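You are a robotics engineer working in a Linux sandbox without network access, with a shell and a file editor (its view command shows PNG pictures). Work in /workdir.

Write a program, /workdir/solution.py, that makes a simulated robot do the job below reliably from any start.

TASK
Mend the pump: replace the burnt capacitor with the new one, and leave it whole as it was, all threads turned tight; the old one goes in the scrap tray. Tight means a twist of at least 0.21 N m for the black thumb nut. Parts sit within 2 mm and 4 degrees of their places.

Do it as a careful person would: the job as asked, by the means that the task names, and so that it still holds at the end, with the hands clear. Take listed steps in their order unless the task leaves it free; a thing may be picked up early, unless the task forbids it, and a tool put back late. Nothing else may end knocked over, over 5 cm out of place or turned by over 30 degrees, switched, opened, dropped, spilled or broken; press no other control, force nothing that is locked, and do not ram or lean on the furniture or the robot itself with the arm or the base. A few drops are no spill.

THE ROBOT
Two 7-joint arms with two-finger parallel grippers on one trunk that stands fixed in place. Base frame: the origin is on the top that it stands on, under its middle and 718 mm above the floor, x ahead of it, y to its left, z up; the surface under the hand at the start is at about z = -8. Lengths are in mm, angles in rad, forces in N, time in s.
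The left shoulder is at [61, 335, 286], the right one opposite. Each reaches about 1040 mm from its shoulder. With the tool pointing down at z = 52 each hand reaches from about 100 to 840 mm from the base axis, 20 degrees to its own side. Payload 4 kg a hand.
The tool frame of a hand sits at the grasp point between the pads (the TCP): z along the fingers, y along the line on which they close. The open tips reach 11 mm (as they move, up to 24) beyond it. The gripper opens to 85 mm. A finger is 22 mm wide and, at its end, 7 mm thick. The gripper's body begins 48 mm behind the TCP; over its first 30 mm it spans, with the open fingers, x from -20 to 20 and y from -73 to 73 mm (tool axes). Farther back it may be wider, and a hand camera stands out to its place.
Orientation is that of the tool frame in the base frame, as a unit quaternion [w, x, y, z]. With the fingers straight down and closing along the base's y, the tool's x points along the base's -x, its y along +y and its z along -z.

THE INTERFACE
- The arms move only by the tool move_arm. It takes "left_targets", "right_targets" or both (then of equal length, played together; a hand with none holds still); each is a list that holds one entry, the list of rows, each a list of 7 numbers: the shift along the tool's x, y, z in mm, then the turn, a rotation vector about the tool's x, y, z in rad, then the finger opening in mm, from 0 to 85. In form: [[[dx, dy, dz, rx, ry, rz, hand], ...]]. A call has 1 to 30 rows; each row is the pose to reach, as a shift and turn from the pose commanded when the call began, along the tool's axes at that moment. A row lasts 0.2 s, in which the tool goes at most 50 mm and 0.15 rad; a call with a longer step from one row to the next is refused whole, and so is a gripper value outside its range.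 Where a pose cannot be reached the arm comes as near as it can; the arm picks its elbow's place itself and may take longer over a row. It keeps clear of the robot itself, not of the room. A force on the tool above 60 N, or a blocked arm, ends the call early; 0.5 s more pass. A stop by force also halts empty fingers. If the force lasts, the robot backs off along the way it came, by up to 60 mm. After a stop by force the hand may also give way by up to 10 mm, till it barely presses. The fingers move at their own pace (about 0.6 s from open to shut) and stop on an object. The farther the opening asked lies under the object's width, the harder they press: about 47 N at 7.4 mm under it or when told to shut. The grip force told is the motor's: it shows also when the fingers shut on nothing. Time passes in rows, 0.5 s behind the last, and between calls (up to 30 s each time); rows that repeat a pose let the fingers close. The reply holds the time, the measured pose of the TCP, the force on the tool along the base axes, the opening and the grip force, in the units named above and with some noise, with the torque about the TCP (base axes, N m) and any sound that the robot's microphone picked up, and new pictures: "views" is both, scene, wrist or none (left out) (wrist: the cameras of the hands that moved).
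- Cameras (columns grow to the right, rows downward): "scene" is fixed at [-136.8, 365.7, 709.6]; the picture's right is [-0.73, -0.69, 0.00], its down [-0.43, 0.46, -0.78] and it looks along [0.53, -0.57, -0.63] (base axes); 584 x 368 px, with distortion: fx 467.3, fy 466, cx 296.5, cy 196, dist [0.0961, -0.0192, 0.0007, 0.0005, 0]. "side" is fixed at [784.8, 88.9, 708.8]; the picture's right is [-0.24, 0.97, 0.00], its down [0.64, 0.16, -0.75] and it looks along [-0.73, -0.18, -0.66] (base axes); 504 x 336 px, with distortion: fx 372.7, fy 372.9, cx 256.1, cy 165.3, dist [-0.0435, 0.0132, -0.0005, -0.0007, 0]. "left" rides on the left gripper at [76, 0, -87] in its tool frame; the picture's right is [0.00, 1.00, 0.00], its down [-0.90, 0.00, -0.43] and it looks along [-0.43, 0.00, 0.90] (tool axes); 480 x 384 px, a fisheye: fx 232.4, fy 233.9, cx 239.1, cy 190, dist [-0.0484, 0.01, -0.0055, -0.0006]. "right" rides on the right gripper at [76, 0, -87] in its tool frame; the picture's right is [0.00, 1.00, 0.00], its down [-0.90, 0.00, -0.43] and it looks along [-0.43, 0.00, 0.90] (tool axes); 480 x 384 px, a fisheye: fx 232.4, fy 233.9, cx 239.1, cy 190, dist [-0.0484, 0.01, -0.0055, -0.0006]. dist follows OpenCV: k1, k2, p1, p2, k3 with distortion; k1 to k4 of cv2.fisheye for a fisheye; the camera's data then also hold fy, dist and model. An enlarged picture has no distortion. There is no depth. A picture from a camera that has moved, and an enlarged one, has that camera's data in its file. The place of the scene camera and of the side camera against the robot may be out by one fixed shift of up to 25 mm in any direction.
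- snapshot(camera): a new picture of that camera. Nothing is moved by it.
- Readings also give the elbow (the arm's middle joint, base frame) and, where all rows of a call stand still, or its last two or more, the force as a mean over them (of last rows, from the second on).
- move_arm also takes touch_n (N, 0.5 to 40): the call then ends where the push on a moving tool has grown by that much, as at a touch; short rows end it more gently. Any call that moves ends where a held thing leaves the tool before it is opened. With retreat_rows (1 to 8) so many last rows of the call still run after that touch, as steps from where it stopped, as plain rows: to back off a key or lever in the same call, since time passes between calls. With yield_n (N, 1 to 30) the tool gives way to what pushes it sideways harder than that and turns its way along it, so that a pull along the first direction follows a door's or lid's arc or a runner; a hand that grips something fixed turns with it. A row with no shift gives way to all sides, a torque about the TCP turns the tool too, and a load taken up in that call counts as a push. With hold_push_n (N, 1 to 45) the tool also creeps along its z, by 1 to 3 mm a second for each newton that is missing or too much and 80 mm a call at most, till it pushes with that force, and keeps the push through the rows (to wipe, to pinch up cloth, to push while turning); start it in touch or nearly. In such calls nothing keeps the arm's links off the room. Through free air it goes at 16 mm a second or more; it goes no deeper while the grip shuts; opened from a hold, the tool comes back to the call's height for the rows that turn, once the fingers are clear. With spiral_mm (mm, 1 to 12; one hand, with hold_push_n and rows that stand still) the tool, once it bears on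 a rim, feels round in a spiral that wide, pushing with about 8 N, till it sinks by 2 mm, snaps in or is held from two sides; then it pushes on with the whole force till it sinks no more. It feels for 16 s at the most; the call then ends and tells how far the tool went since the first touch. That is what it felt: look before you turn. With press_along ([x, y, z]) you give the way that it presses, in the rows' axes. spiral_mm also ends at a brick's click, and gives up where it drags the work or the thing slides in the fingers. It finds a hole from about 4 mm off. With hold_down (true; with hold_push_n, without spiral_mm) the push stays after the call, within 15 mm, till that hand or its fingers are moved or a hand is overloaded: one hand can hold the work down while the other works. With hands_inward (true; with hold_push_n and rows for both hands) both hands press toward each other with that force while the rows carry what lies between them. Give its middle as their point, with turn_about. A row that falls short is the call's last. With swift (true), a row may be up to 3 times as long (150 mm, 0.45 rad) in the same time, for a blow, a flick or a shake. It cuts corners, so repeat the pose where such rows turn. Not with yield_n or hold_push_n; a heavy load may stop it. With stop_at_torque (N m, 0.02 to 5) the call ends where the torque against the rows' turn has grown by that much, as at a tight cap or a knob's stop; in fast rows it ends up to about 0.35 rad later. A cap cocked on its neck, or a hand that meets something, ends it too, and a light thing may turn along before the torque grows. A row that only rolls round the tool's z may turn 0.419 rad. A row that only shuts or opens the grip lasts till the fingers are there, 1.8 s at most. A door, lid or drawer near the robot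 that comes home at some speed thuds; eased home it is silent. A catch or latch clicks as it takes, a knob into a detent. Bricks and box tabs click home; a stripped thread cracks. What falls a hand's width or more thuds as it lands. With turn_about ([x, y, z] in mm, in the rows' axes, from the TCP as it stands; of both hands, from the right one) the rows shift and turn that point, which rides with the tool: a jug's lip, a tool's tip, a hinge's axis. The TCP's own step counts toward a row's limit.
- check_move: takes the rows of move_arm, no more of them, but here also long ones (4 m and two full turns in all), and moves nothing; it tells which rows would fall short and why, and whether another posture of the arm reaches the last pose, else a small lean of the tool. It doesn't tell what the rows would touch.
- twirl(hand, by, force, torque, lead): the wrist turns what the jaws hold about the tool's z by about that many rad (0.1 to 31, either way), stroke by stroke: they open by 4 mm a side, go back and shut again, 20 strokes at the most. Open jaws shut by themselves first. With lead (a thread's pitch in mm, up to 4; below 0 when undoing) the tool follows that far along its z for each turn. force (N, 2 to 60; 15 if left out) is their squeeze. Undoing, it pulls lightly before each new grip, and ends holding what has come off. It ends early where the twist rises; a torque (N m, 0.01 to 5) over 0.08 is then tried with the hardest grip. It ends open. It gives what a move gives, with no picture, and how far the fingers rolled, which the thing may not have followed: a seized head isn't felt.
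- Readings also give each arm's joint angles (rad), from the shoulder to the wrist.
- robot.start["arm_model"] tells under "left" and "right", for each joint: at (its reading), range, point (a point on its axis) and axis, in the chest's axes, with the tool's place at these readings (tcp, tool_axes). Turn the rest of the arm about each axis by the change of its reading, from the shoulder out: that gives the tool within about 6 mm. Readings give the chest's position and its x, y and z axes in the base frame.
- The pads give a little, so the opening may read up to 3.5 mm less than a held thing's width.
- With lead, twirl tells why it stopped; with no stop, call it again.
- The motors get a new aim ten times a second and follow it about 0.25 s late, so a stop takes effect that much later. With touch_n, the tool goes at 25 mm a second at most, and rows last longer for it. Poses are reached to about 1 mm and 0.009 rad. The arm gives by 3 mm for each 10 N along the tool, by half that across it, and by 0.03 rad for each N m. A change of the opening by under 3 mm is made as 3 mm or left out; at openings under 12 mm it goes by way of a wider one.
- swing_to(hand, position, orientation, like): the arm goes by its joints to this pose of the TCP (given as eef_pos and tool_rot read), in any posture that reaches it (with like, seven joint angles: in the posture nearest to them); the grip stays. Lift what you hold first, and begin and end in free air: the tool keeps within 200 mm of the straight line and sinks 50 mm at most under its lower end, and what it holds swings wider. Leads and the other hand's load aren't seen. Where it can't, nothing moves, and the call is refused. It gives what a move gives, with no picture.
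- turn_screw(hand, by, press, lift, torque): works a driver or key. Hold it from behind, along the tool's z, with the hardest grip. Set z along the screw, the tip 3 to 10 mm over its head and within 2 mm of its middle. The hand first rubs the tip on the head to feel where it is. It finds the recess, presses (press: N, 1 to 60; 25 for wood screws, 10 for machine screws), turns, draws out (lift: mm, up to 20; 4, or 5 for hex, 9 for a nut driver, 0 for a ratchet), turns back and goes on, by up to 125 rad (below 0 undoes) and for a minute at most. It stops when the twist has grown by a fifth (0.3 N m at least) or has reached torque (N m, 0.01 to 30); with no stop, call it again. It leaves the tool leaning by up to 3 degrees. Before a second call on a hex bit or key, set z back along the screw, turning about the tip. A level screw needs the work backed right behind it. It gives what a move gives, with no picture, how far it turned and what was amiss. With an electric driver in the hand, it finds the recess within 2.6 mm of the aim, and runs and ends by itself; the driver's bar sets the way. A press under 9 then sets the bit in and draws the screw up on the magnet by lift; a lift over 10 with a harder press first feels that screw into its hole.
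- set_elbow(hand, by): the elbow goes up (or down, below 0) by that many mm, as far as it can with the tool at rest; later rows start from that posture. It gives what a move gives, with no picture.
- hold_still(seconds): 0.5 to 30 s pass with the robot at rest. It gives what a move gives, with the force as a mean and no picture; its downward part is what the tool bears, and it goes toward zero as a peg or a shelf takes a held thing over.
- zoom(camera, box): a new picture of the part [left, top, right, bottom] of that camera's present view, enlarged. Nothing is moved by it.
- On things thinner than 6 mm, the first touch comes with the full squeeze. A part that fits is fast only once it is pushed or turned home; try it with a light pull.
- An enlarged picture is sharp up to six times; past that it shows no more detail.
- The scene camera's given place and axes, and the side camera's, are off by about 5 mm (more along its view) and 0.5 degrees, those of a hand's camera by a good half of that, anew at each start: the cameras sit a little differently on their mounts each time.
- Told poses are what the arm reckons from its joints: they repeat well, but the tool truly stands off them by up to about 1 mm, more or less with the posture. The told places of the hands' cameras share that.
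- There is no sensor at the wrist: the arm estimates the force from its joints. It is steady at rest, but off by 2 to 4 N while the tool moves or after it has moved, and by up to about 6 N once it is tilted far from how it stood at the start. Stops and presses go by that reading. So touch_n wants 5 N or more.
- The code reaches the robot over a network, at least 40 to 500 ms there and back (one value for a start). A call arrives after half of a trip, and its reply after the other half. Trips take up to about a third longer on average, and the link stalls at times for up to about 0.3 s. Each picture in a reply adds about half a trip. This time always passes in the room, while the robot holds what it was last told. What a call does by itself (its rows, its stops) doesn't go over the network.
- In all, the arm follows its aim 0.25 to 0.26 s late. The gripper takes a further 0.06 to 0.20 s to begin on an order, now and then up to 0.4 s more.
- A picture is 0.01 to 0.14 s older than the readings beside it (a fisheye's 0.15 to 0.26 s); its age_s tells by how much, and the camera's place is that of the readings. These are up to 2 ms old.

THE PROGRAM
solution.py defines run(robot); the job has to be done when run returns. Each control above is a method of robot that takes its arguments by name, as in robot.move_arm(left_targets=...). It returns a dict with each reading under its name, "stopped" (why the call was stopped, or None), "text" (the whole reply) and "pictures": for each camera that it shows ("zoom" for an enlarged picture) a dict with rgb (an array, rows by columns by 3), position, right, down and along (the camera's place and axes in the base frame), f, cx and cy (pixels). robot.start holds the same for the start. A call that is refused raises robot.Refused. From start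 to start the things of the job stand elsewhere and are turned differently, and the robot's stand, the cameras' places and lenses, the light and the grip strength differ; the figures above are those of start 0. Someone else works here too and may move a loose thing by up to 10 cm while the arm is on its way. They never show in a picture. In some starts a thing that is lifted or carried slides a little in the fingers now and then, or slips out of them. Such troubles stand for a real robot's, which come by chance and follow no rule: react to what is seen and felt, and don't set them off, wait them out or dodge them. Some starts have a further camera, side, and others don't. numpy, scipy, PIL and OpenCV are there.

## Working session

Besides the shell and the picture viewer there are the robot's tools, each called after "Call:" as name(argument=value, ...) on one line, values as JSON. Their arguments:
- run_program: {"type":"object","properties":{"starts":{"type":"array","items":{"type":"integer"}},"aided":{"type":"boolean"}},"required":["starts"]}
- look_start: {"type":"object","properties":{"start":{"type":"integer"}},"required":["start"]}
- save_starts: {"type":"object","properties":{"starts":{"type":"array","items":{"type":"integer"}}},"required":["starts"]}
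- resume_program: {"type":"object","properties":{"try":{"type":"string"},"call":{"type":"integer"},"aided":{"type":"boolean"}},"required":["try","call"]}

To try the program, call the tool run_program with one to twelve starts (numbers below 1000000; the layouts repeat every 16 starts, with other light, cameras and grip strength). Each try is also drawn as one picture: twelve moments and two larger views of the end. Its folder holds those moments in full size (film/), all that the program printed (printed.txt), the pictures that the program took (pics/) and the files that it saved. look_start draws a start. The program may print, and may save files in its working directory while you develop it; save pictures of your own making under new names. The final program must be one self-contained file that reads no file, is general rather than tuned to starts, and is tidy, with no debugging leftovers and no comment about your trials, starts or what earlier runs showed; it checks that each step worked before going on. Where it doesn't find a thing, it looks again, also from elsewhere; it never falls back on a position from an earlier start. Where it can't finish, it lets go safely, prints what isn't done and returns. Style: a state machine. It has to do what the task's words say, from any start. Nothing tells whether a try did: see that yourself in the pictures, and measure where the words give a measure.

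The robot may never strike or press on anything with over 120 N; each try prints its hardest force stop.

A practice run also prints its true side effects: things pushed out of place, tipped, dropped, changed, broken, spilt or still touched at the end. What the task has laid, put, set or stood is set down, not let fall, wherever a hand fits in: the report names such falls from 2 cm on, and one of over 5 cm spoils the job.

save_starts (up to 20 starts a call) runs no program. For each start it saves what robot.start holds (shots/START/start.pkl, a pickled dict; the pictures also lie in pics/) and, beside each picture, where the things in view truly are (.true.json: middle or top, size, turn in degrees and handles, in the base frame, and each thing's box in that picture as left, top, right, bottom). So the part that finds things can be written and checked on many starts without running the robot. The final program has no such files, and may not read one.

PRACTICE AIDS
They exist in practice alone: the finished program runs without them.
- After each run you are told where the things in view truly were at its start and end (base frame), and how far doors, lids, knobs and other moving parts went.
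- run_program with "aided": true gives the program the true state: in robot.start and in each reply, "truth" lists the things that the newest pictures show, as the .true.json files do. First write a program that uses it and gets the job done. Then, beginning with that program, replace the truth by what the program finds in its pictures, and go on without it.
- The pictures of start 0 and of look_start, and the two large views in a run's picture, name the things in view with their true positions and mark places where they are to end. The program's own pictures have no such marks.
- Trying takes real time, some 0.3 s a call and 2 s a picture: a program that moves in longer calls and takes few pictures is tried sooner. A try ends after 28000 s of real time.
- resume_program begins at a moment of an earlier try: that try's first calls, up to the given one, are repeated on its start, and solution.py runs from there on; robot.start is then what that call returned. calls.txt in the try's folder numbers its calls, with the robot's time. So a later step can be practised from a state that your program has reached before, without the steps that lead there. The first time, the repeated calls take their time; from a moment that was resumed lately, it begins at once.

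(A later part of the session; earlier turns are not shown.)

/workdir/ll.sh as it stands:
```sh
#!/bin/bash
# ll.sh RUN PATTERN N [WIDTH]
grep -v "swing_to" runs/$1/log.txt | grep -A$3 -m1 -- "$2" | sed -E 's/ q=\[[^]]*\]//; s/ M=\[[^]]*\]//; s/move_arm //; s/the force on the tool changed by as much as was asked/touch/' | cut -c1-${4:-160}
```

```bash
cd /workdir; cat src/75_grasps.py; sed -n 1,290p src/80_job.py
```

```text
# ---------------------------------------------------------------- how the hands hold things

NUT_GRIP, COVER_GRIP, CAN_GRIP = 13.5, 28.0, 18.0     # how far the finger tips reach down each thing
LEANS = (0, 0.2, -0.2, 0.35, -0.35)                  # about the line on which the fingers close


def from_above(T, size, top, grip, width, rolls, leans, offsets=(0,)):
    """Tool poses that take a thing by its top, which is a point in its own frame; and what each costs."""
    ways = np.array(list(itertools.product(rolls, leans, offsets)))
    poses = [T @ downward((top - grip * Z) * size + (offset, 0, 2 * abs(lean)), roll) @ spin(lean * Y)
             @ shift(z=-finger_reach(width * size)) for roll, lean, offset in ways]
    return np.array(poses), np.abs(ways) @ (0, 40, 1.5) + 3 * (ways[:, 0] != rolls[0])


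def nut_grasps(T, size):
    return from_above(T, size, NUT_HEIGHT * Z, NUT_GRIP, NUT_WIDTH, ROLLS, (0,))[0]


def loose_nut_grasps(T, size):
    """Tool poses that pick the nut up, and what each costs.

    If it does not stand upright, the hand is to lean so far that it can set the nut down a quarter turn farther over."""
    sides = [T[:3, :3] @ heading(roll) for roll in ROLLS + NUT_FLAT] if abs(T[2, 2]) > 0.7 else [T[:3, 2]]
    foot = apply(T, NUT_HEIGHT / 2 * size * Z) - (NUT_GRIP - NUT_HEIGHT / 2) * size * Z
    poses, costs = [], []
    ways = (0, 1), (0.2, 1), (0.2, -1), (0.4, 1), (0.4, -1), (0.72, 1), (0.85, -1)
    for (lean, camera), side in itertools.product(ways, sides):
        tips = frame(foot + math.sin(lean) * (10 * Z - 5 * side), -Z, camera * side) @ spin(-camera * lean * Y)
        poses.append(tips @ shift(z=-finger_reach(NUT_WIDTH * size)))
        costs.append(60 * (lean > 0 if T[2, 2] > 0.7 else lean < 0.7))
    return np.array(poses), np.array(costs)


def cover_grasps(T, size):
    leans, offsets = (*LEANS, 0.7, -0.7), (0, 18, -18, 34, -34)
    return from_above(T, size, COVER_MIDDLE * X, COVER_GRIP, COVER_WIDTH, (math.pi, 0), leans, offsets)


def top_grasps(T, size):
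    return from_above(T, size, CAN_LENGTH * Z, CAN_GRIP, 2 * CAN_RADIUS, (math.pi, 0), LEANS)


def lying_grasps(can, size, way):
    """Tool poses that take a lying capacitor, what each costs, and how wide it is between the fingers.

    The ways: "foot" is across it near the blades with the camera on their side, so that the other hand can take
    it by its top; "across" is anywhere across it; "ends" is from the blades' tips to its top."""
    axis, radius = can[:3, 2], CAN_RADIUS * size
    width, least_depth = ((CAN_LENGTH + BLADE_LENGTH) * size, 7) if way == "ends" else (2 * radius, 3)
    if way == "foot":
        ways = [(12, -axis, lean) for lean in (0, 0.2, 0.45, 0.7)]
    else:
        places, side = ((12, 24, 36), axis) if way == "across" else ([(CAN_LENGTH - BLADE_LENGTH) / 2], np.cross(axis, Z))
        ways = itertools.product(places, (side, -side), np.linspace(-1, 1, 11 if way == "across" else 25))
    tips = oblong(finger_reach(width) * Z, 22, width + 26)
    poses, costs = [], []
    for place, camera_side, lean in ways:
        for tilt in (0,) if way == "ends" else (0, -0.2, 0.2, -0.35, 0.35):
            for depth in range(11, least_depth - 1, -2):
                T = (frame(apply(can, place * size * Z), -Z, camera_side) @ spin(tilt * X) @ spin(-lean * Y)
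                     @ shift(z=depth - finger_reach(width)))
                if apply(T, tips)[:, 2].min() > can[2, 3] - radius + 2:
                    poses.append(T)
                    costs.append(10 * abs(lean - 0.1) + 20 * abs(tilt) + 0.8 * (11 - depth))
    return np.array(poses), np.array(costs), width


def tips_on(point, T):
    """The tool pose, turned as T is, at which the shut finger tips rest on the point."""
    corners = oblong(finger_reach(0) * Z, 22, 14) @ T[:3, :3].T
    return pose(point - corners[corners[:, 2] < corners[:, 2].min() + 1].mean(0), T[:3, :3])


def presses(pump, size):
    """Tool poses at which shut finger tips hover 5 mm over the board, and what each costs.

    The nearer to the socket they press, the better they keep the pump from tipping."""
    poses, costs = [], []
    for spot in ((-6, 17), (-6, -17), (6, 16), (6, -16), (14, 0), (15, 12), (15, -12)):
        for azimuth, lean, roll in itertools.product(np.arange(-5, 6) * math.pi / 8, (0.6, 0.8, 1.0, 1.2), ROLLS[::3]):
            T = frame((0, 0, 0), -math.cos(lean) * Z - math.sin(lean) * heading(azimuth), Z) @ spin(roll * Z)
            poses.append(pump @ tips_on(size * np.array([*spot, BOARD[2]]) + 5 * Z, T))
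            costs.append(0.25 * spot[0] + 0.2 * abs(spot[1]))
    return np.array(poses), np.array(costs)


def leaning_cans(size):
    """Poses of a capacitor whose foot is on the floor, so that it lies down across the origin; and their costs."""
    points, poses, costs = np.vstack([can_points(size), *blade_points(size)]), [], []
    for lean, toward, roll in itertools.product((0.75, 0.5, 0.25), ROLLS, (0, math.pi)):
        T = spin(toward * Z) @ shift(x=-23) @ spin(lean * Y) @ shift(z=BLADE_LENGTH) @ spin(roll * Z)
        poses.append(shift(z=-apply(T, points)[:, 2].min()) @ T)
        costs.append(10 * math.sin(toward) ** 2 - 20 * lean)
    return np.array(poses), np.array(costs)


# ---------------------------------------------------------------- the job

TIGHT = 0.42        # N m asked of the last turn, well over the 0.21 N m that count as tight
STROKE, PITCH = 5 * math.pi / 6, 1.0        # five of the nut's twelve teeth; mm for each turn
HOLD_DOWN = 35.0    # N on the board while the old capacitor is pulled
MOST_STEPS, MOST_TRIES = 100, 8
ON_THE_PUMP = ("nut", "cover", "stud", *CANS)


class Job(Bench):
    """Each state does one step, checks it and names the next state."""

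    def __init__(self, robot):
        super().__init__(robot)
        self.done, self.failures = set(), collections.Counter()
        self.trouble, self.afresh, self.checked_width = None, False, 0.0

    def work(self, state="survey"):
        for steps in itertools.count():
            self.rig.whim = 5.0 * self.failures[state]
            try:
                state = getattr(self, state if steps < MOST_STEPS else "give_up")()
            except Trouble as trouble:
                print(f"{state}: {trouble}")
                self.failures[state] += 1
                self.trouble, self.afresh = trouble, self.failures[state] % 3 == 0
                state = "recover" if self.failures[state] < MOST_TRIES else "give_up"
            if state is None:
                return

    def next_step(self):
        """The state that follows from what is on the pump and in the hands."""
        arm, closing = self.holder, "new" in self.fitted
        for state in ("survey", "measure"):
            if state not in self.done:
                return state
        if arm.holds == "nut":
            return "start_nut" if closing and arm.grasp[2, 2] < -0.99 else "park_nut"
        if arm.holds == "cover":
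            return "fit_cover" if closing else "park_cover"
        if arm.holds == "old":
            return "scrap_old"
        if arm.holds == "new":
            return "check_blades" if arm is self.main and arm.grasp[2, 2] < -0.85 else "relay_new"
        if closing and "press_home" not in self.done:
            return "press_home"
        if closing:
            return "tighten" if "nut" in self.fitted else "take_nut" if "cover" in self.fitted else "take_cover"
        for name, fitted, loose in (("nut", "unscrew", "take_nut"), ("cover", "take_cover", "take_cover"),
                                    ("old", "pull_old", "pick_old")):
            if self.middle(name)[2] > self.socket[2, 3]:
                return fitted if name in self.fitted else loose
        return "pick_new" if "check_tray" in self.done else "pick_old"

    @property
    def holder(self):
        return self.helper if self.helper.holds else self.main

    # -- when a step has failed

    def recover(self):
        """Brings the hands into free air, sees what they still hold, and looks for what is missing.

        A load is put down for a search, and also if it sits badly or a step keeps failing with it."""
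        lost = self.trouble.name if isinstance(self.trouble, Missing) else None
        if lost:
            self.misses.append((lost, self.middle(lost)))
        for arm in (self.helper, self.main):
            if arm.holds and (not arm.squeezes or arm.width < arm.held_width - 3):
                lost, arm.holds, arm.load = arm.holds, None, ()
                self.note_fall(lost, arm.pose @ arm.grasp)
            elif arm.holds in self.fitted or (arm.holds and arm.holds == arm.other.holds):
                self.let_go(arm)
            self.back_off(arm)
            if arm.holds and (not self.check_grasp(arm) or self.afresh or lost):
                self.rest(arm.other)
                self.park(arm, leeway=15)
        if lost:
            self.search(lost)
        elif isinstance(self.trouble, Barred) and not self.holder.holds and self.helper.eye.correction.any():
            self.main, self.helper = self.helper, self.main
        return self.next_step()

    def fallen_off(self, name):
        """Notes that a part is no longer on the pump, and gives the trouble that starts a search for it."""
        self.fitted.remove(name)
        self.note_fall(name, self.places[name])
        return Missing(name)

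    def give_up(self):
        for arm in self.rig.arms:
            for self.rig.whim in (0, 10, 20):
                with contextlib.suppress(Trouble):
                    if arm.holds in self.fitted:
                        self.let_go(arm)
                    self.back_off(arm)
                    if arm.holds and arm.squeezes:
                        self.check_grasp(arm)
                        self.park(arm, leeway=8 + self.rig.whim)
                    self.rest(arm)
        steps = {"the old capacitor is not in the scrap tray": "check_tray" in self.done,
                 "the new capacitor is not fitted": "press_home" in self.done,
                 "the cover is not on": "cover" in self.fitted,
                 "the nut is not tight": "tighten" in self.done}
        print("Not done:", "; ".join(step for step, done in steps.items() if not done) or "the hands are not at rest")

    # -- finding everything

    def survey(self):
        self.rig.table, again = -5.0, self.failures["survey"]
        offset = 70 * heading(2.0 * again) * bool(again)
        self.rest(self.main)
        for arm in (self.helper, self.main):
            for x, y, yaw, lean in ((260, 130, math.pi, 0), (330, 40, 0, 0), (230, 140, 0, -0.35), (380, 560, 0, 0)):
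                T = downward(offset * (y < 500) + (x, y * arm.side, 420), yaw)
                with contextlib.suppress(Barred):
                    arm.travel([T @ spin(lean * Y), T @ spin(0.6 * Z), T @ spin(-0.6 * Z)], 85)
                    self.views.append(arm.eye.look())
        self.find_pump()
        points = landmarks(self.views)
        free = np.minimum(self.rig.distance(points, ("leaflet",)), self.rig.trunk_distance(points)) > 30
        leaflet = find_leaflet(points[free & (np.abs(points[:, 2] - 140) < 125)], self.rig.table, self.middle("pump"))
        if leaflet is not None:
            self.note("leaflet", leaflet)
            self.rig.footprints += list(apply(leaflet, list(itertools.product((-180, 180), (0,), (0, 280))))[:, :2])
        for name in ("tray", "block", "new"):
            for T in self.sightings(name, self.views, self.rig.table + LOOKS[name].height)[:1]:
                self.note(name, T)
                self.rig.footprints += list((self.middle(name) + ring(LOOKS[name].width / 2, n=8))[:, :2])
        for name in ("tray", "new") + ("leaflet", "block") * (not again):
            if name not in self.places:
                raise Trouble(f"the {name} is nowhere to be seen")
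        self.done.add("survey")
        return "measure"

    def find_pump(self):
        """Looks closer at what may be the cover until the warning sign turns up."""
        for T in self.sightings("cover", self.views, self.rig.table + PUMP_HEIGHT):
            point = apply(T, LOOKS["cover"].middle)
            arm = self.looker(point)
            with contextlib.suppress(Barred):
                self.face(arm, point, (230, 280), 0)
                cover = level_cover(arm.eye.zoom(point, 80), point[2], self.size, 20.0)
                if cover is not None:
                    self.rig.footprints += list(apply(cover, oblong(-10 * X, 220, 108))[:, :2])
                    return self.note_pump(cover)
        raise Trouble("the pump is nowhere to be seen")

    def ease(self, arm):
        """How well the arm can do the work at the pump and the tray, with the other arm helping."""
        pump, new = self.places["pump"], self.places["new"]
        tasks = [(arm, *cover_grasps(pump, self.size)), (arm, nut_grasps(pump, self.size), 0),
                 (arm, *self.pulling_grasps(arm))]
        tasks += [(arm.other, *lying_grasps(can, self.size, "foot")[:2]) for can in (new, reversed_can(new, self.size))]
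        ratings = [(hand.rate(poses, 45, ("tray", "table", *ON_THE_PUMP)) - costs).max() for hand, poses, costs in tasks]
        return np.maximum(ratings, [-150] * 3 + [-30] * 2).sum() + self.ease_at_tray(arm)

    def ease_at_tray(self, arm):
        cans, costs = leaning_cans(self.size)
        poses = self.tray_floor @ cans @ top_grasps(np.eye(4), self.size)[0][0]
        return max(-150, *(arm.rate(poses, 45, ("tray", "table", *ON_THE_PUMP)) - costs / 3))

    def measure(self):
        """Each hand looks at the warning sign from all round, to learn its camera's place and the pump's."""
        self.helper, self.main = sorted(self.rig.arms, key=self.ease)
        for arm in (self.helper, self.main):
            self.rest(arm.other)
            if not self.circle(arm) and (arm is self.main or not self.failures["measure"]):
                raise Missing("cover")
        self.done.add("measure")
        return "unscrew"

    def circle(self, arm):
        """Tells whether the hand saw the sign well enough."""
        sign = functools.partial(self.middle, "cover")
        axes = downward(sign() + 60 * Z, 0)
        axes = (axes @ spin(-arm.chain.solve(axes)[0][0, 6] * arm.chain.sense * Z))[:3, :3]
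        order, sights, miss = arm.chain.sense * (-1 if arm.joints[6] > 0 else 1), [], np.inf
        for roll, height, lean in ((-2.4, 170, 0 * X), (-1.6, 100, 0.4 * Y), (-0.8, 60, 0 * X), (-0.5, 75, -0.4 * X),
                                   (0.3, 75, 0.4 * X), (0.8, 60, 0 * X), (1.6, 75, -0.3 * Y), (2.4, 60, 0 * X)):
            away = np.cross(unit(sign() - arm.chain.shoulder), Z)
            ways = list(itertools.product((0, 50, 100), (0, 0.35, 0.7, 1.0, -0.35)))
            poses = [pose(sign(), turn(slant * away) @ axes) @ spin(roll * order * Z) @ spin(lean) @ shift(z=-height - more)
                     for more, slant in ways]
            try:
                arm.travel(arm.ranked(poses, 85, np.abs(ways) @ (0.2, 40), back=0), 85)
            except Barred:
                continue
            view = arm.eye.zoom(sign(), 45)
            corners = sign_near(view, self.places["pump"], self.size)
            if corners is not None:
                sights.append((view, corners))
            if corners is not None and len(sights) > 1:
                cover, size, miss = calibrate(arm.eye, sights, self.places["pump"], self.size)
                if miss < 1.2:
                    self.size, self.rig.table = size, cover[2, 3] - PUMP_HEIGHT * size
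                    self.note_pump(cover)
        if len(sights) < 5 or miss > 1.2:
            arm.eye.correction = np.zeros(6)
        return arm.eye.correction.any()

    # -- opening the pump

    def for_turning(self, poses, way, room=1.5):
        """Of the tool poses at the nut, those first that leave the wrist room to turn that way."""
        chain = self.main.chain
        costs = 6 * np.abs(chain.solve(poses)[0][:, 6] + room * way * chain.sense)
        return self.main.ranked(poses, 45, costs, ON_THE_PUMP)

    def nut_height(self, T):
        """How far over the cover the nut is seen on the stud with the hand turned as in T; NaN if it is not."""
        self.see_cover(self.main, T)
        pump, view = self.places["pump"], self.main.eye.zoom(self.middle("nut"), 30)
        nut, found = self.fit("nut", [view], pump @ shift(z=3), [1.2, 1.2, 3, 0.01, 0.01, 0.2], 6)
        return nut[2, 3] - pump[2, 3] if found > PLAIN - 0.1 else np.nan

    def reach_nut(self, way):
        """Brings the open hand round the nut on the stud."""
        height = self.nut_height(self.for_turning(nut_grasps(self.places["pump"], self.size), way)[0])
        nut = self.places["pump"] @ shift(z=np.clip(np.nan_to_num(height, nan=4) - 1.5, 0, 7))
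        self.reach(self.main, self.for_turning(nut_grasps(nut, self.size), way)[0], 45)

    def leave_nut(self):
        self.main.grip(50)
        self.main.advance(-50)

    def turn_nut(self, way, torque, *reports):
        """Turns the nut until the robot gives one of the reports; stroke by stroke, lest the arm wind itself up."""
        arm = self.main
        for _ in range(30):
            if gap(arm.pose, self.places["pump"])[0] > 45:
                self.reach_nut(way)
            start = arm.aim
            text = arm.act("twirl", by=STROKE * way, force=25.0, lead=PITCH * way, torque=torque)["text"]
            if any(report in text for report in reports):
                return
            if "shut on nothing" in text:
                raise self.fallen_off("nut")
            arm.go(shift(z=arm.pose[2, 3] - start[2, 3]) @ start)
            if arm.wound:
                self.leave_nut()
        raise Trouble(f"the nut does not come {'tight' if way > 0 else 'off'}")

    def unscrew(self):
        arm = self.main
        self.turn_nut(-1, 0.7, "come off")
        self.fitted.remove("nut")
        self.hold(arm, "nut", inverse(nut_grasps(np.eye(4), self.size)[0]))
        arm.opening = 0.0
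        arm.advance(-25)
        self.check_grasp(arm)
        return "park_nut"

    def park_nut(self):
        self.park(self.holder)
        return self.next_step()

    def take_cover(self):
        """From the pump or from the table; from there, if there is room, with a hold that suits the pump."""
        arm, opening = self.main, COVER_WIDTH * self.size + 13

        def grasps():
            poses, costs = cover_grasps(self.places["cover"], self.size)
            costs = costs - arm.rate(cover_grasps(self.places["pump"], self.size)[0], opening, ON_THE_PUMP).clip(-100)
            return arm.ranked(poses, opening, costs, ("cover", "stud", *CANS))

        self.see_cover(arm, grasps()[0])
        self.reach(arm, grasps()[0], opening)
        self.take(arm, "cover", COVER_WIDTH * self.size, 5.0)
        arm.rise(12, 3)
        self.fitted.discard("cover")
        arm.rise((COVER_HEIGHT + STUD_HEIGHT) * self.size + 4, 12)
        self.check_slide(arm)
        return self.next_step()

    def park_cover(self):
        self.park(self.holder)
        return self.next_step()

    # -- the old capacitor

    def press_approaches(self, arm):
        poses, costs = presses(self.places["pump"], self.size)
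        return shift(z=6) @ arm.ranked(poses, 0, costs, ("nut", "cover") * ("cover" in self.fitted), 45, True) @ shift(z=-45)

    def pulling_grasps(self, arm):
        """Grasps of the old capacitor and their costs, which are high if the other hand then has no way to the board."""
        poses, costs = top_grasps(self.socket, self.size)
```

```bash
cd /workdir; sed -n 291,600p src/80_job.py; ls runs/042_start168 | grep -i tray; tail -30 runs/042_start168/printed.txt
```

```text
        ratings = arm.rate(poses, 44, ON_THE_PUMP) - costs
        for i in np.argsort(-ratings)[:min(4, np.isfinite(ratings).sum())]:
            with arm.supposed_at(poses[i], 30), arm.other.supposed_at(self.rests(arm.other)[0], 0), contextlib.suppress(Barred):
                arm.other.way(self.press_approaches(arm.other), 0, ON_THE_PUMP)
                costs[i] -= 100
                break
        return poses, costs + 100

    def hold_down(self):
        """The helper presses on the board, for the pump is light enough to come up with the capacitor."""
        arm = self.helper
        arm.grip(0)
        T = arm.travel(self.press_approaches(arm), within=1.0) @ shift(z=45)
        if arm.meets(T, 12) or not arm.feel(shift(z=-20) @ T, 1.5, 9):
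            raise Trouble("the helping hand does not find the board")
        arm.play([arm.aim] * 8, hold_push_n=HOLD_DOWN, hold_down=True, press_along=(-arm.aim[2, :3]).tolist())
        return T

    def pull_old(self):
        arm = self.main
        self.rest(arm.other)
        poses, costs = self.pulling_grasps(arm)
        grasp = inverse(self.socket) @ arm.travel(arm.ranked(poses, 44, costs, ("old", "stud")) @ shift(z=-55), 85)
        self.see(arm, "pump")
        self.reach(arm, self.socket @ grasp @ shift(z=55), 44)
        try:
            self.take(arm, "old", 2 * CAN_RADIUS * self.size)
        except Trouble:
            raise self.fallen_off("old") if self.rig.has_heard("pop") else Missing("old") from None
        press = self.hold_down()
        seated, unloaded = arm.aim, arm.reading("wrist_force")[2]
        arm.rise(26, 2)
        if arm.reading("wrist_force")[2] < unloaded - 10:
            arm.go(seated, step=2)
            raise Trouble("the old capacitor does not come out")
        self.fitted.remove("old")
        self.helper.go(press, step=5)
        self.helper.advance(-45)
        self.rest(self.helper)
        arm.rise(60, 15)
        return "scrap_old"

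    def see_tray(self, arm):
        self.face(arm, self.middle("tray"), (130, 200), 70)
        self.see(arm, "tray")

    def scrap_old(self):
        arm = self.holder
        self.see_tray(arm)
        stands, costs = self.stands(arm)
        self.lower(arm, arm.ranked(self.tray_floor @ stands @ inverse(arm.grasp), 45, costs, ("tray", "table")))
        return "check_tray"

    def check_tray(self):
        arm = self.looker(self.middle("tray"))
        self.see_tray(arm)
        view = arm.eye.zoom(self.middle("tray"), 70)
        inside = apply(self.places["tray"], np.mgrid[-36:37:2, -32:33:2, 16:17].reshape(3, -1).T)
        if not np.diff(np.nanpercentile(sample(brownness(view), view.project(inside)), [35, 94])) > 0.17:
            raise Missing("old")
        self.done.add("check_tray")
        return "pick_new"

    def pick_old(self):
        if np.linalg.norm((self.middle("old") - self.middle("tray"))[:2]) < 35:
            self.done.add("check_tray")
        else:
            self.pick("old", [(arm, "across", -self.ease_at_tray(arm)) for arm in self.rig.arms])
        return self.next_step()

    # -- the new capacitor

    def pick(self, name, ways):
        """Picks a lying capacitor up in the best of the ways (arm, kind of grasp, cost); tells the kind."""
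        arm, ignore = self.looker(self.middle(name)), (name, "table")
        self.face(arm, self.middle(name), (90, 140, 200))
        self.see(arm, name)
        for _ in range(3):
            can, options = self.places[name], []
            for arm, way, cost in ways:
                poses, costs, width = lying_grasps(can, self.size, way)
                rating = (arm.rate(poses, width + 14, ignore, 48) - costs).max() - cost
                options.append((rating + self.rig.whim * self.rig.dice.random(), arm, way, poses, costs, width))
            _, arm, way, poses, costs, width = max(options, key=lambda option: option[0])
            self.rest(arm.other)
            T = arm.travel(arm.ranked(poses, width + 14, costs, ignore, 48) @ shift(z=-48), width + 14) @ shift(z=48)
            self.see(arm, name)
            distance, angle = gap(can, self.places[name])
            if distance < 6 and angle < 0.12:
                self.reach(arm, self.places[name] @ inverse(can) @ T, width + 14, back=48)
                self.take(arm, name, width)
                arm.advance(-48, 12)
                self.check_grasp(arm)
                return way
        raise Missing(name)

    def pick_new(self):
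        ways = [(arm, way, cost) for arm in self.rig.arms for way, cost in (("across", 25), ("ends", 35))]
        return "hand_over" if self.pick("new", [(self.helper, "foot", 0), *ways]) == "foot" else "relay_new"

    def relay_new(self):
        """Lays the capacitor where the helper can take it by its foot."""
        arm, rolls = self.holder, np.array([0, 0.3, -0.3, 0.6, -0.6])
        self.rest(arm.other)
        spots, costs = self.free_spots(self.helper, self.middle("pump") * (1, 0.5, 1) + 80 * X, 120)
        cans = np.array([lying(spot + CAN_RADIUS * self.size * Z, yaw) for spot in spots for yaw in ROLLS])
        grasps, grasp_costs, width = lying_grasps(cans[0], self.size, "foot")
        foot = inverse(cans[0]) @ grasps[grasp_costs.argmin()]
        costs = np.repeat(costs, len(ROLLS)) - self.helper.rate(shift(z=20) @ cans @ foot, width + 14, ("table",))
        poses = cans[:, None] @ [spin(roll * Z) for roll in rolls] @ self.upside(arm) @ inverse(arm.grasp)
        self.lower(arm, arm.ranked(poses, arm.width + 14, np.add.outer(costs, 25 * np.abs(rolls)).ravel(), ("table",)))
        return "pick_new"

    def meetings(self, offer, grasps):
        """Poses of the capacitor in mid-air, the best first, that suit the helper at offer and the main hand at one
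        of the grasps; both are given in the capacitor's frame."""
        level = inverse(frame((0, 0, 0), Z, offer[:3, 2]))
        places = np.array(list(itertools.product(range(130, 420, 70), range(-200, 201, 100), (170, 250, 330))))
        cans, costs = [], []
        for place, cost in zip(places, self.rig.brink(places) + 0.15 * places[:, 2]):
            for azimuth, lean, roll in itertools.product((1.1, 1.57, 2.0), (0.7, 1.0), (0, 0.4, -0.4)):
                axis = math.sin(lean) * heading(azimuth * self.main.side) + math.cos(lean) * Z
                cans.append(frame(place, axis, -Z) @ spin(roll * Z) @ level)
                costs.append(cost + 5 * abs(roll))
        costs = costs - self.main.rate(np.array(cans)[:, None] @ grasps, 50, back=90).reshape(len(cans), -1).max(1)
        return self.helper.ranked(np.array(cans) @ offer, 50, costs, back=90) @ inverse(offer)

    def read_blades(self, arm, views):
        """Puts the roll of the capacitor in the hand right, by views that are given in the hand's frame."""
        rolled, plain = fit_blades(views, arm.grasp, self.size)
        if plain < PLAIN_BLADES:
            raise Trouble("the capacitor's blades are not to be seen")
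        arm.grasp = rolled

    def hand_over(self):
        giver, taker = self.helper, self.main
        poses, costs = top_grasps(self.socket, self.size)
        grasp = inverse(self.socket) @ taker.ranked(poses, 44, costs, ("stud",))[0]
        grasps = np.array([spin((roll + CAN_FLAT) * Z) @ grasp for roll in (0, math.pi)])
        self.read_blades(giver, [giver.eye.zoom(apply(giver.pose @ giver.grasp, 10 * Z), 35).within(giver.pose)])
        giver.travel(self.meetings(inverse(giver.grasp), grasps) @ inverse(giver.grasp))
        self.check_grasp(giver)
        can = giver.pose @ giver.grasp
        grasp = inverse(can) @ taker.travel(taker.ranked(can @ grasps, 50, back=90) @ shift(z=-85), 50) @ shift(z=85)
        taker.go(can @ grasp @ shift(z=-35))
        can, found = self.fit("new", [taker.eye.zoom(apply(can, 25 * Z), 40)], can, [2, 2, 2, 0.02, 0.02, 1e-4], 6)
        if found < PLAIN - 0.15:
            raise Trouble("the new capacitor is not to be seen in the helping hand")
        self.places["new"] = can
        taker.go(can @ grasp @ shift(z=-28), within=0.7)
        if taker.meets(can @ grasp):
            raise Trouble("the hands met")
        self.take(taker, "new", 2 * CAN_RADIUS * self.size)
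        giver.holds, giver.load = None, ()
        giver.grip(55)
        giver.advance(-60)
        return "check_blades"

    def check_blades(self):
        """The helper looks from two sides at the blades of the capacitor in the main hand."""
        arm, looker, views = self.main, self.helper, []
        self.checked_width = arm.width
        stance = frame(55 * X - 35 * Z, -X, -Z)
        grasps = np.array([spin(roll * Z) for roll in ROLLS]) @ inverse(arm.grasp)
        if gap(looker.pose, arm.pose)[0] > 200:
            can = self.meetings(stance, grasps)[0]
            arm.travel(arm.ranked(can @ grasps, 50, back=0))
        else:
            can = arm.pose @ arm.grasp
            can = frame(can[:3, 3], can[:3, 2], -looker.pose[:3, 2])
        looker.travel(looker.ranked([can @ spin(roll * Z) @ stance for roll in (0, 0.4, -0.4)], 70, np.arange(3), back=0), 70)
        for wanted in (0, 1.0):
            toward = (inverse(arm.pose @ arm.grasp) @ looker.pose)[:3, 3]
            rolls = wrap(bearing(toward) + np.array([wanted, -wanted, wanted + math.pi, math.pi - wanted]))
            poses = [arm.pose @ arm.grasp @ spin(roll * Z) @ inverse(arm.grasp) for roll in rolls]
            with contextlib.suppress(Barred):
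                arm.travel(arm.ranked(poses, 40, 5 * np.abs(rolls), back=0, other=True))
            views.append(looker.eye.zoom(apply(arm.pose @ arm.grasp, 15 * Z), 38).within(arm.pose))
        if not self.check_grasp(arm, views):
            raise Trouble("the new capacitor is not to be seen in the hand")
        self.read_blades(arm, views)
        return "plug_in"

    def plug_in(self):
        """Touches the board beside the slots to learn its height, feels for the slots and starts the blades in them."""
        arm, depth = self.main, BLADE_LENGTH * self.size
        poses = np.array([self.socket @ spin(roll * Z) @ inverse(arm.grasp) for roll in (0, math.pi)])
        T = arm.ranked(poses, 40, 3 * poses[:, :3, 0] @ self.socket[:3, 0], ("stud", "pump"))[0]
        home = inverse(self.socket) @ T @ arm.grasp
        self.peer(arm, self.middle("pump"), T, 35, 135)
        self.see(arm, "pump")
        arm.travel(shift(z=75) @ self.socket @ home @ inverse(arm.grasp))
        self.check_slide(arm)
        if abs(arm.width - self.checked_width) > 0.25:
            raise Trouble("the new capacitor has rolled in the fingers")
        T = self.socket @ home @ inverse(arm.grasp)
        T[2, 3] = arm.peck(pose(-4.5 * self.socket[:3, 0]) @ T, depth + 8, -5)[2] - depth
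        arm.rise(5)
        self.rig.heard.clear()
        arm.seat(T, depth, depth - 1.7, 1.0)
        arm.press(T[2, 3] - 2, 26.0, "snap")
        self.let_go(arm)
        self.fitted.add("new")
        self.note("new", self.socket)
        arm.advance(-55)
        return "press_home"

    def press_home(self):
        """The contacts may take more force than the grip can carry, so the shut fingers press on the top."""
        arm = self.main
        if not self.rig.has_heard("snap"):
            poses, costs = top_grasps(self.socket, self.size)
            top = apply(self.socket, CAN_LENGTH * self.size * Z)
            poses = arm.ranked([tips_on(top, T) for T in poses], 0, costs, ("stud", "new"))
            arm.grip(0)
            T = shift(z=-30) @ arm.travel(shift(z=30) @ poses)
            arm.peck(T, BLADE_LENGTH + 6, -10)
            arm.press(T[2, 3] - 4, 54.0, "snap")
            proud = arm.pose[2, 3] - T[2, 3]
            arm.rise(45)
            if not self.rig.has_heard("snap") and abs(proud) > 2:
                raise Trouble("the new capacitor does not go home")
        self.done.add("press_home")
        return "take_cover"

    # -- closing the pump

    def fit_cover(self):
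        arm, lift = self.main, (COVER_HEIGHT + STUD_HEIGHT) * self.size
        self.peer(arm, self.middle("pump"), self.places["pump"] @ inverse(arm.grasp), 85, 150)
        self.see(arm, "pump")
        pump = self.places["pump"]
        arm.travel(shift(z=lift + 25) @ pump @ inverse(arm.grasp))
        self.check_slide(arm)
        T = pump @ inverse(arm.grasp)
        arm.go(shift(z=lift + 5) @ T, within=0.7)
        if arm.meets(shift(z=18) @ T, 9):
            raise Trouble("the cover meets something on its way down")
        arm.seat(T, 13.0, 2.2, 0.8)
        self.let_go(arm)
        arm.advance(-50)
        self.note("cover", pump)
        self.see_cover(arm, T)
        distance, angle = gap(self.places["cover"], pump)
        if distance > 3 or angle > 0.03:
            raise Trouble("the cover does not sit on the pump")
        self.fitted.add("cover")
        return "take_nut"

    def take_nut(self):
        arm = self.main

        def grasps():
            poses, costs = loose_nut_grasps(self.places["nut"], self.size)
            return arm.ranked(poses, 42, costs, ("nut", "table"))

        camera, _, fingers = grasps()[0][:3, :3].T
        self.peer(arm, self.middle("nut"), downward(0 * X, bearing(0.1 * camera - fingers)), 10, 60)
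        self.see(arm, "nut")
        self.reach(arm, grasps()[0], 42)
        self.take(arm, "nut", NUT_WIDTH * self.size)
        arm.advance(-50, 15)
        return self.next_step()

    def start_nut(self):
        """Gives the nut its first turn without letting go, and tries with a light pull whether it has caught."""
        arm, rim = self.main, STUD_HEIGHT * self.size

        def homes():
            return self.for_turning(np.array([self.places["pump"] @ spin(roll * Z) @ inverse(arm.grasp) for roll in ROLLS]), 1, 2.4)

        self.see_cover(arm, homes()[0])
        home = shift(z=-40) @ arm.travel(shift(z=40) @ homes()) @ arm.grasp
        if self.check_grasp(arm) and arm.grasp[2, 2] > -0.99:
            return "park_nut"
        T = home @ inverse(arm.grasp)
        arm.go(shift(z=rim + 4) @ T, step=15, within=0.4)
        if not arm.feel(shift(z=-3) @ T, 0.8, 6):
            raise Trouble("the nut does not find the stud")
        about = arm.aim @ arm.grasp
        arm.play([about @ spin(-0.14 * k * Z) @ inverse(arm.grasp) for k in range(1, 31)], hold_push_n=6.0)
        if not arm.tug():
            raise Trouble("the nut has not caught the thread")
        self.let_go(arm, 16)
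        self.fitted.add("nut")
        nut = upright(self.places["nut"][:3, 3], bearing(arm.aim[:3, 0]))
        arm.go(nut_grasps(nut, self.size)[0], step=5, within=0.7)
        return "tighten"

    def tighten(self):
        """The twist is read only roughly, so it has to rise twice, and the nut has to be seen down on the cover."""
        for _ in range(2):
            self.turn_nut(1, TIGHT, "torque asked for", "turns too hard")
        self.leave_nut()
        if not self.nut_height(self.main.aim) < 4.5:
            raise Trouble("the nut is not seen down on the cover")
        self.done.add("tighten")
        return "finish"

    def finish(self):
        for arm in self.rig.arms:
            self.rest(arm)


def run(robot):
    Job(robot).work()
job152_check_tray.pk
v155_check_tray_zr.pkl
v155_check_tray_zr.png
v156_check_tray_zr.pkl
v156_check_tray_zr.png
END finish 966.5 right
```

View /workdir/runs/042_start168/film.png

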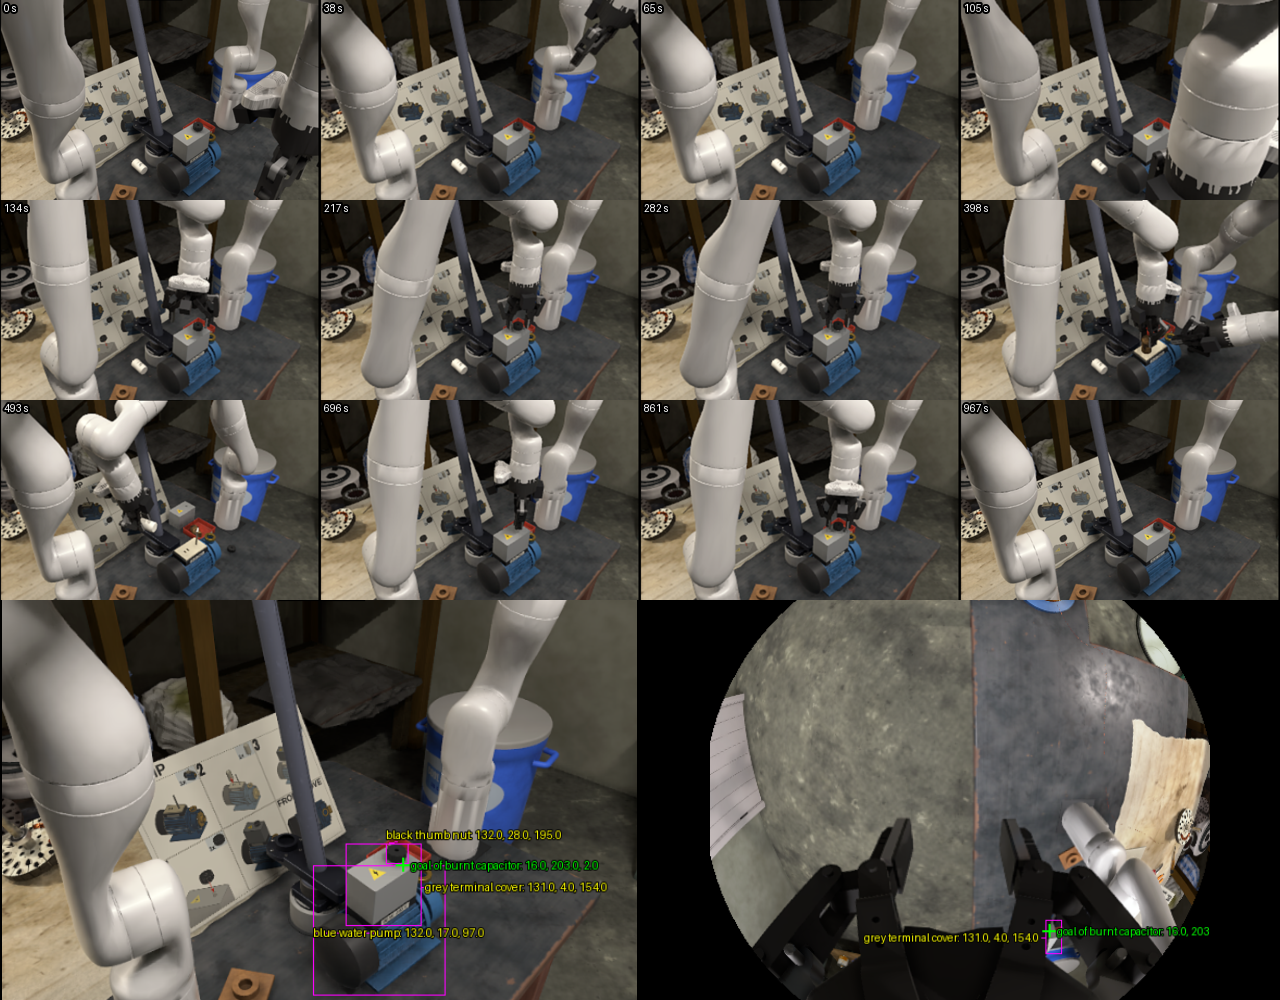

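View /workdir/runs/042_start168/v156_check_tray_zr.png

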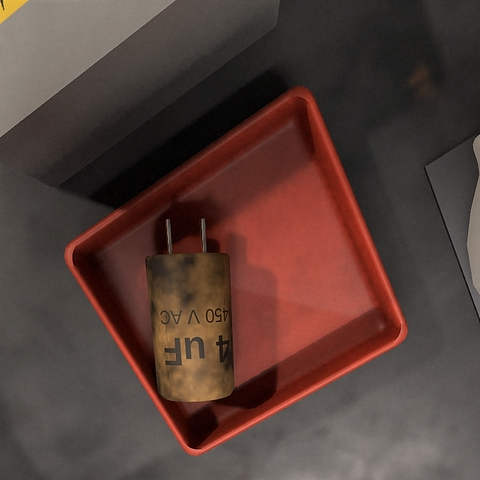

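```bash
cd /workdir; cat runs/042_start134/printed.txt; ./ll.sh 042_start134 "== pick_new" 60 170; cat dev.py | head -120; cat mk.py go.py
```

```text
pick_new#165: the left hand finds no room there
pick_new#168: the right hand finds no room there
END finish 1116.9 right
== pick_new #158 t=470.8 main=right size=1.029 table=-8.2 cpu=21
  #159 left n=14  t=475.6 p=[452.1, 88.4, 415.5] F=[0.1, 2.8, 0.1] w=85.3/0.0 
  #160 left n=13  t=478.8 p=[380.9, 559.9, 419.0] F=[-0.8, 1.1, -0.7] w=85.3/0.0 
  #161 right n=13  t=483.1 p=[451.8, -77.1, 397.8] F=[1.5, -0.8, -0.2] w=85.3/0.0 
  #162 right n=12  t=486.1 p=[354.4, 138.4, 98.8] F=[0.4, -0.2, 0.2] w=85.3/0.0 
  picture v163_pick_new_zr
    fit new 1 found 0.71 moved [ 0.47 -2.28 -0.85] turned [-1.94  0.9   0.  ]
    fit new 1 found 0.71 moved [-0.01 -0.01 -0.06] turned [0.01 0.01 0.  ]
  #164 right n=13  t=492.2 p=[461.4, -132.0, 420.6] F=[0.5, -0.4, 0.4] w=85.3/0.1 
  #165 right n=12  t=495.2 p=[378.1, -558.6, 421.0] F=[0.7, -1.1, -0.9] w=85.3/0.1 
!! TROUBLE pick_new the left hand finds no room there ['pick_new', 'pick', 'ranked']
   place new [356.71 125.04   7.15] x [-0.01 -0.01  1.  ] z [0.58 0.82 0.02]
pick_new: the left hand finds no room there
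== recover #165 t=495.2 main=right size=1.029 table=-8.2 cpu=24
== pick_new #165 t=495.2 main=left size=1.029 table=-8.2 cpu=24
  #166 right n=13  t=499.7 p=[452.7, -75.3, 397.6] F=[-1.1, -1.0, -0.2] w=85.3/0.1 
  #167 right n=12  t=502.7 p=[355.5, 150.9, 96.8] F=[1.7, -1.7, 0.6] w=85.3/0.0 
  picture v168_pick_new_zr
    fit new 1 found 0.84 moved [-0.51 -0.84 -0.26] turned [-0.36  1.57 -0.  ]
    fit new 1 found 0.84 moved [-0.    0.03 -0.09] turned [-0.04  0.17 -0.  ]
    blades 0.53 roll -53
    blades 0.07 roll -73
!! TROUBLE pick_new the right hand finds no room there ['pick_new', 'pick', 'ranked']
   place new [385.57 165.08   9.22] x [-0.02 -0.02  1.  ] z [-0.58 -0.81 -0.03]
pick_new: the right hand finds no room there
== recover #168 t=502.7 main=left size=1.029 table=-8.2 cpu=27
== pick_new #168 t=502.7 main=right size=1.029 table=-8.2 cpu=27
  #169 right n=9  t=508.1 p=[357.0, 137.9, 98.6] F=[0.8, 0.3, -0.4] w=85.3/0.1 
  picture v170_pick_new_zr
    fit new 1 found 0.83 moved [-0.97  0.7  -0.52] turned [ 0.31 -0.1  -0.  ]
    fit new 1 found 0.83 moved [-0.    0.   -0.01] turned [ 0.   -0.01 -0.  ]
    blades 0.63 roll -52
    blades 0.13 roll 9
  #171 right n=4  t=512.4 p=[350.2, 142.7, 73.9] F=[-1.0, -0.7, 0.2] w=45.1/0.0 
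  picture v172_pick_new_zr
    fit new 1 found 0.86 moved [ 0.02  1.38 -0.52] turned [ 0.23 -0.25 -0.  ]
    fit new 1 found 0.85 moved [-0.02 -0.01  0.  ] turned [ 0.05 -0.1  -0.  ]
    blades 0.74 roll -52
    blades 0.10 roll -53
  #173 right n=1  t=515.9 p=[350.2, 142.4, 73.6] F=[-1.0, -1.1, -0.5] w=45.1/0.0 
  #174 right n=1  t=517.5 p=[349.6, 143.1, 74.0] F=[-0.9, -0.6, 0.0] w=45.1/0.0 
  #175 right n=2  t=518.5 p=[351.6, 143.3, 73.7] F=[-0.8, -1.4, 0.1] w=45.1/0.1 
  #176 right n=10 {'touch_n': 10.0} t=521.1 p=[359.6, 138.3, 26.3] F=[0.5, -0.1, 0.4] w=45.1/0.0 
  #177 right n=1  t=522.1 p=[359.3, 138.3, 26.3] F=[0.1, -0.4, -0.8] w=30.4/36.7 
  #178 right n=4  t=523.5 p=[351.7, 143.3, 73.3] F=[0.4, -1.1, -1.2] w=30.4/37.0 
  picture v179_pick_new_zr
    fit new 1 found 0.69 moved [ 0.01  0.68 -0.27] turned [-1.33  0.26 -0.18]
    fit new 1 found 0.68 moved [ 10.02   0.67 -16.42] turned [  4.44 -27.72  -0.49]
    fit new 1 found 0.69 moved [ 2.49  0.68 -6.31] turned [ 0.62 -9.26 -0.29]
    fit new 1 found 0.70 moved [-1.42  0.68  6.11] turned [-3.29  9.8  -0.09]
    fit new 1 found 0.68 moved [-1.02  0.68 18.69] turned [-6.98 28.27  0.13]
    fit new 1 found 0.67 moved [ -0.01   3.03 -11.78] turned [-1.44  0.31  1.58]
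    fit new 1 found 0.70 moved [ 0.02  0.02 -0.02] turned [-0.03 -0.01 -0.13]
   place new [383.84 166.1    7.55] x [-0.   -0.01  1.  ] z [-0.58 -0.82 -0.01]
== relay_new #179 t=523.5 main=right size=1.029 table=-8.2 cpu=37
  #180 right n=9  t=533.5 p=[304.8, 22.0, 65.8] F=[1.2, -1.8, -1.0] w=30.4/36.9 
  #181 right n=8  t=535.7 p=[258.7, -53.2, 70.1] F=[0.3, -0.4, -0.2] w=30.4/37.2 
  #182 right n=8 {'touch_n': 10.0} t=537.9 p=[259.7, -54.0, 32.3] F=[0.4, -0.6, 0.4] w=30.4/36.5 
  #183 right n=15 {'touch_n': 7.0} t=540.5 p=[260.3, -53.9, 25.8] F=[1.1, -1.0, 1.4] w=30.4/36.9 stopped in row 10 (right hand): touch; the commanded pose now lies on the
  #184 right n=1  t=541.9 p=[260.3, -53.9, 25.8] F=[0.8, -1.0, 1.1] w=42.8/0.0 
  #185 right n=2  t=542.9 p=[261.1, -53.3, 75.8] F=[0.7, -1.4, -1.4] w=42.8/0.1 


# ---- development only
import pickle, time, os, builtins as _b
np.set_printoptions(precision=2, suppress=True, linewidth=220)
_log = open('log.txt', 'w')
def print(*a, **k):
    _b.print(*a, file=_log, **k); _log.flush()
TRUTH = {}; DEV = {'job': None, 'state': '', 'n': 0, 'pic': 0}
def _note(r):
    t = r.get('truth')
    if t:
        for a in (t['things'] if isinstance(t, dict) else t):
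            if 'centre' in a: TRUTH[a['name']] = a
_call = Rig.call
def _logged(self, control, **k):
    try:
        r = _call(self, control, **k)
    except Exception as e:
        print('  REFUSED', control, e); raise
    _note(r); DEV['n'] += 1
    h = k.get('hand') or ('left' if 'left_targets' in k else 'right' if 'right_targets' in k else None)
    R = self.readings
    opts = {a: round(b, 2) if isinstance(b, float) else b for a, b in k.items() if 'targets' not in a and a not in ('hand', 'position', 'orientation', 'like')}
    if h and control != 'check_move':
        n = len(k.get(h + '_targets', [[]])[0])
        extra = [l for l in r['text'].split('\n') if not (l.strip().startswith(('left_', 'right_', 'chest', 'clock')) or 'joints allow' in l)]
        print(f"  #{DEV['n']} {control} {h} n={n} {opts or ''} t={R['clock']} p={R[h+'_eef_pos']} q={np.round(R[h+'_joint angles'],2).tolist()} F={R[h+'_wrist_force']} M={R[h+'_moment']} w={R[h+'_grip_width']}/{R[h+'_finger_force']} {' | '.join(extra)}")
    elif control == 'check_move':
        print(f"  #{DEV['n']} check_move {h}", r['text'].replace('\n', ' | '))
    return r
Rig.call = _logged
def keep(name, v, **more):
    cv2.imwrite(name + '.png', v.rgb[:, :, ::-1])
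    d = {k: x for k, x in v.__dict__.items() if k in ('tool', 'told', 'focal', 'centre', 'bend')}
    a = v.eye.arm; j = DEV['job']
    d.update(hand=a.name, correction=v.eye.correction.copy(), mount=v.eye.mount, width=a.width, joints=a.joints, holds=a.holds, grasp=a.grasp,
             other_tool=a.other.pose, other_joints=a.other.joints, other_width=a.other.width, other_holds=a.other.holds, other_grasp=a.other.grasp,
             table=a.rig.table, truth=dict(TRUTH), **more)
    if j: d.update(size=j.size, places=dict(j.places))
    pickle.dump(d, open(name + '.pkl', 'wb'))
    return v
def _kept(f, kind):
    def g(self, *a, **k):
        v = f(self, *a, **k); name = f"v{DEV['n']:03d}_{DEV['state']}_{kind}{self.arm.name[0]}"
        print('  picture', name)
        return keep(name, v)
    return g
Eye.zoom = _kept(Eye.zoom, 'z'); Eye.look = _kept(Eye.look, 'f')
_fb = fit_blades
def fit_blades(views, T, size):
    r = _fb(views, T, size); print('    blades %.2f' % r[1], 'roll %.0f' % math.degrees(turn_vector((inverse(T) @ r[0])[:3, :3])[2]))
    return r
def save_job(job, state):
    d = dict(size=job.size, places=job.places, footprints=job.rig.footprints, table=job.rig.table, solids={k: [(s.to_own, s.half) for s in v] for k, v in job.rig.solids.items()},
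             main=job.main.name, state=state, more={k: getattr(job, k) for k in ('fitted', 'done', 'failures', 'misses')}, arms=[(a.opening, a.holds, a.grasp, a.held_width, a.load, a.aim, a.eye.correction) for a in job.rig.arms])
    pickle.dump(d, open(f"job{DEV['n']:03d}_{state}.pk", 'wb'))
def load_job(robot):
    import base64, zlib
    st, d = pickle.loads(zlib.decompress(base64.b64decode(SAVED)))
    class R:
        start = st
        def __getattr__(self, k): return getattr(robot, k)
    job = DEV['job'] = Job(R()); rig = job.rig
    rig.readings.update(robot.start); rig.call('hold_still', seconds=0.5)
    job.size, job.places, job.rig.footprints, rig.table = d['size'], d['places'], d['footprints'], d['table']
    rig.solids = {k: [Solid(inverse(a), *h) for a, h in v] for k, v in d['solids'].items()}
    job.main, job.helper = rig.arms if d['main'] == 'left' else rig.arms[::-1]
    for a, v in zip(rig.arms, d['arms']):
        a.opening, a.holds, a.grasp, a.held_width, a.load, a.aim, a.eye.correction = v
    for k, v in d.get('more', {}).items(): setattr(job, k, v)
    DEV['resume'] = d['state']
    return job
# mk.py SCRIPT [RUNFOLDER JOBFILE] -> solution.py
import sys, glob, pickle, base64, zlib, numpy as np
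txt = ''.join(open(f).read() for f in sorted(glob.glob('src/*.py'))) + open('dev.py').read()
if len(sys.argv) > 2:
    folder, jobf = sys.argv[2], sys.argv[3]
    s = int(folder.rstrip('/').split('start')[-1])
    try:
        st = pickle.load(open(f'{folder}/start.pk', 'rb'))
    except FileNotFoundError:
        st = pickle.load(open((sorted(glob.glob(f'runs/*_start{s}/start.pk')) or [f'shots/{s}/start.pkl'])[-1], 'rb'))
    st = dict(st); st['pictures'] = {k: dict(v, rgb=np.zeros_like(v['rgb'])) for k, v in st['pictures'].items() if k in ('left', 'right')}
    job = pickle.load(open(glob.glob(f'{folder}/job*{jobf}*.pk')[0], 'rb'))
    txt += f"SAVED = {base64.b64encode(zlib.compress(pickle.dumps((st, job)))).decode()!r}\n"
txt += open(sys.argv[1]).read()
open('solution.py', 'w').write(txt)


def instrument(job):
    import traceback
    DEV['job'] = job
    def wrap_state(name):
        f = getattr(job, name)
        def g():
            DEV['state'] = name
            print(f"== {name} #{DEV['n']} t={job.rig.readings['clock']} main={job.main.name} size={job.size:.3f} table={job.rig.table:.1f} cpu={time.process_time():.0f}")
            save_job(job, name)
            try:
                return f()
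            except Trouble as e:
                where = [x.name for x in traceback.extract_tb(e.__traceback__)][1:]
                print('!! TROUBLE', name, e, where); _b.print(f"{name}#{DEV['n']}: {e}")
                raise
            finally:
                for k, T in job.places.items():
                    if k not in seen or np.abs(seen[k] - T).max() > 0.01:
                        seen[k] = T.copy(); print('   place', k, T[:3, 3], 'x', T[:3, 0], 'z', T[:3, 2])
        setattr(job, name, g)
    seen = {}
    for name in STATES:
        if hasattr(job, name): wrap_state(name)
    def fit(name, views, T, *a, f=job.fit, **k):
        r = f(name, views, T, *a, **k); D = inverse(T) @ r[0]
        print('    fit', name, len(views), 'found %.2f' % r[1], 'moved', (r[0] - T)[:3, 3], 'turned', np.degrees(turn_vector(D[:3, :3])))
        return r
    job.fit = fit
    return job

STATES = '''survey measure unscrew park_nut check_tray press_home park_cover pull_old scrap_old pick_old pick_new relay_new hand_over check_blades plug_in
take_cover fit_cover take_nut start_nut tighten finish recover give_up inspect'''.split()

def run(robot):
    import traceback
    try:
        if 'SAVED' in globals():
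            job = instrument(load_job(robot)); job.work(DEV['resume'])
        else:
            st = dict(robot.start); st['pictures'] = {k: v for k, v in st['pictures'].items() if k in HANDS}
            pickle.dump(st, open('start.pk', 'wb')); _note(robot.start)
            instrument(Job(robot)).work()
    except Exception:
        print(traceback.format_exc()); _b.print(traceback.format_exc()[-600:])
    j = DEV['job']; _b.print('END', DEV['state'], j.rig.readings['clock'], j.main.name)
```

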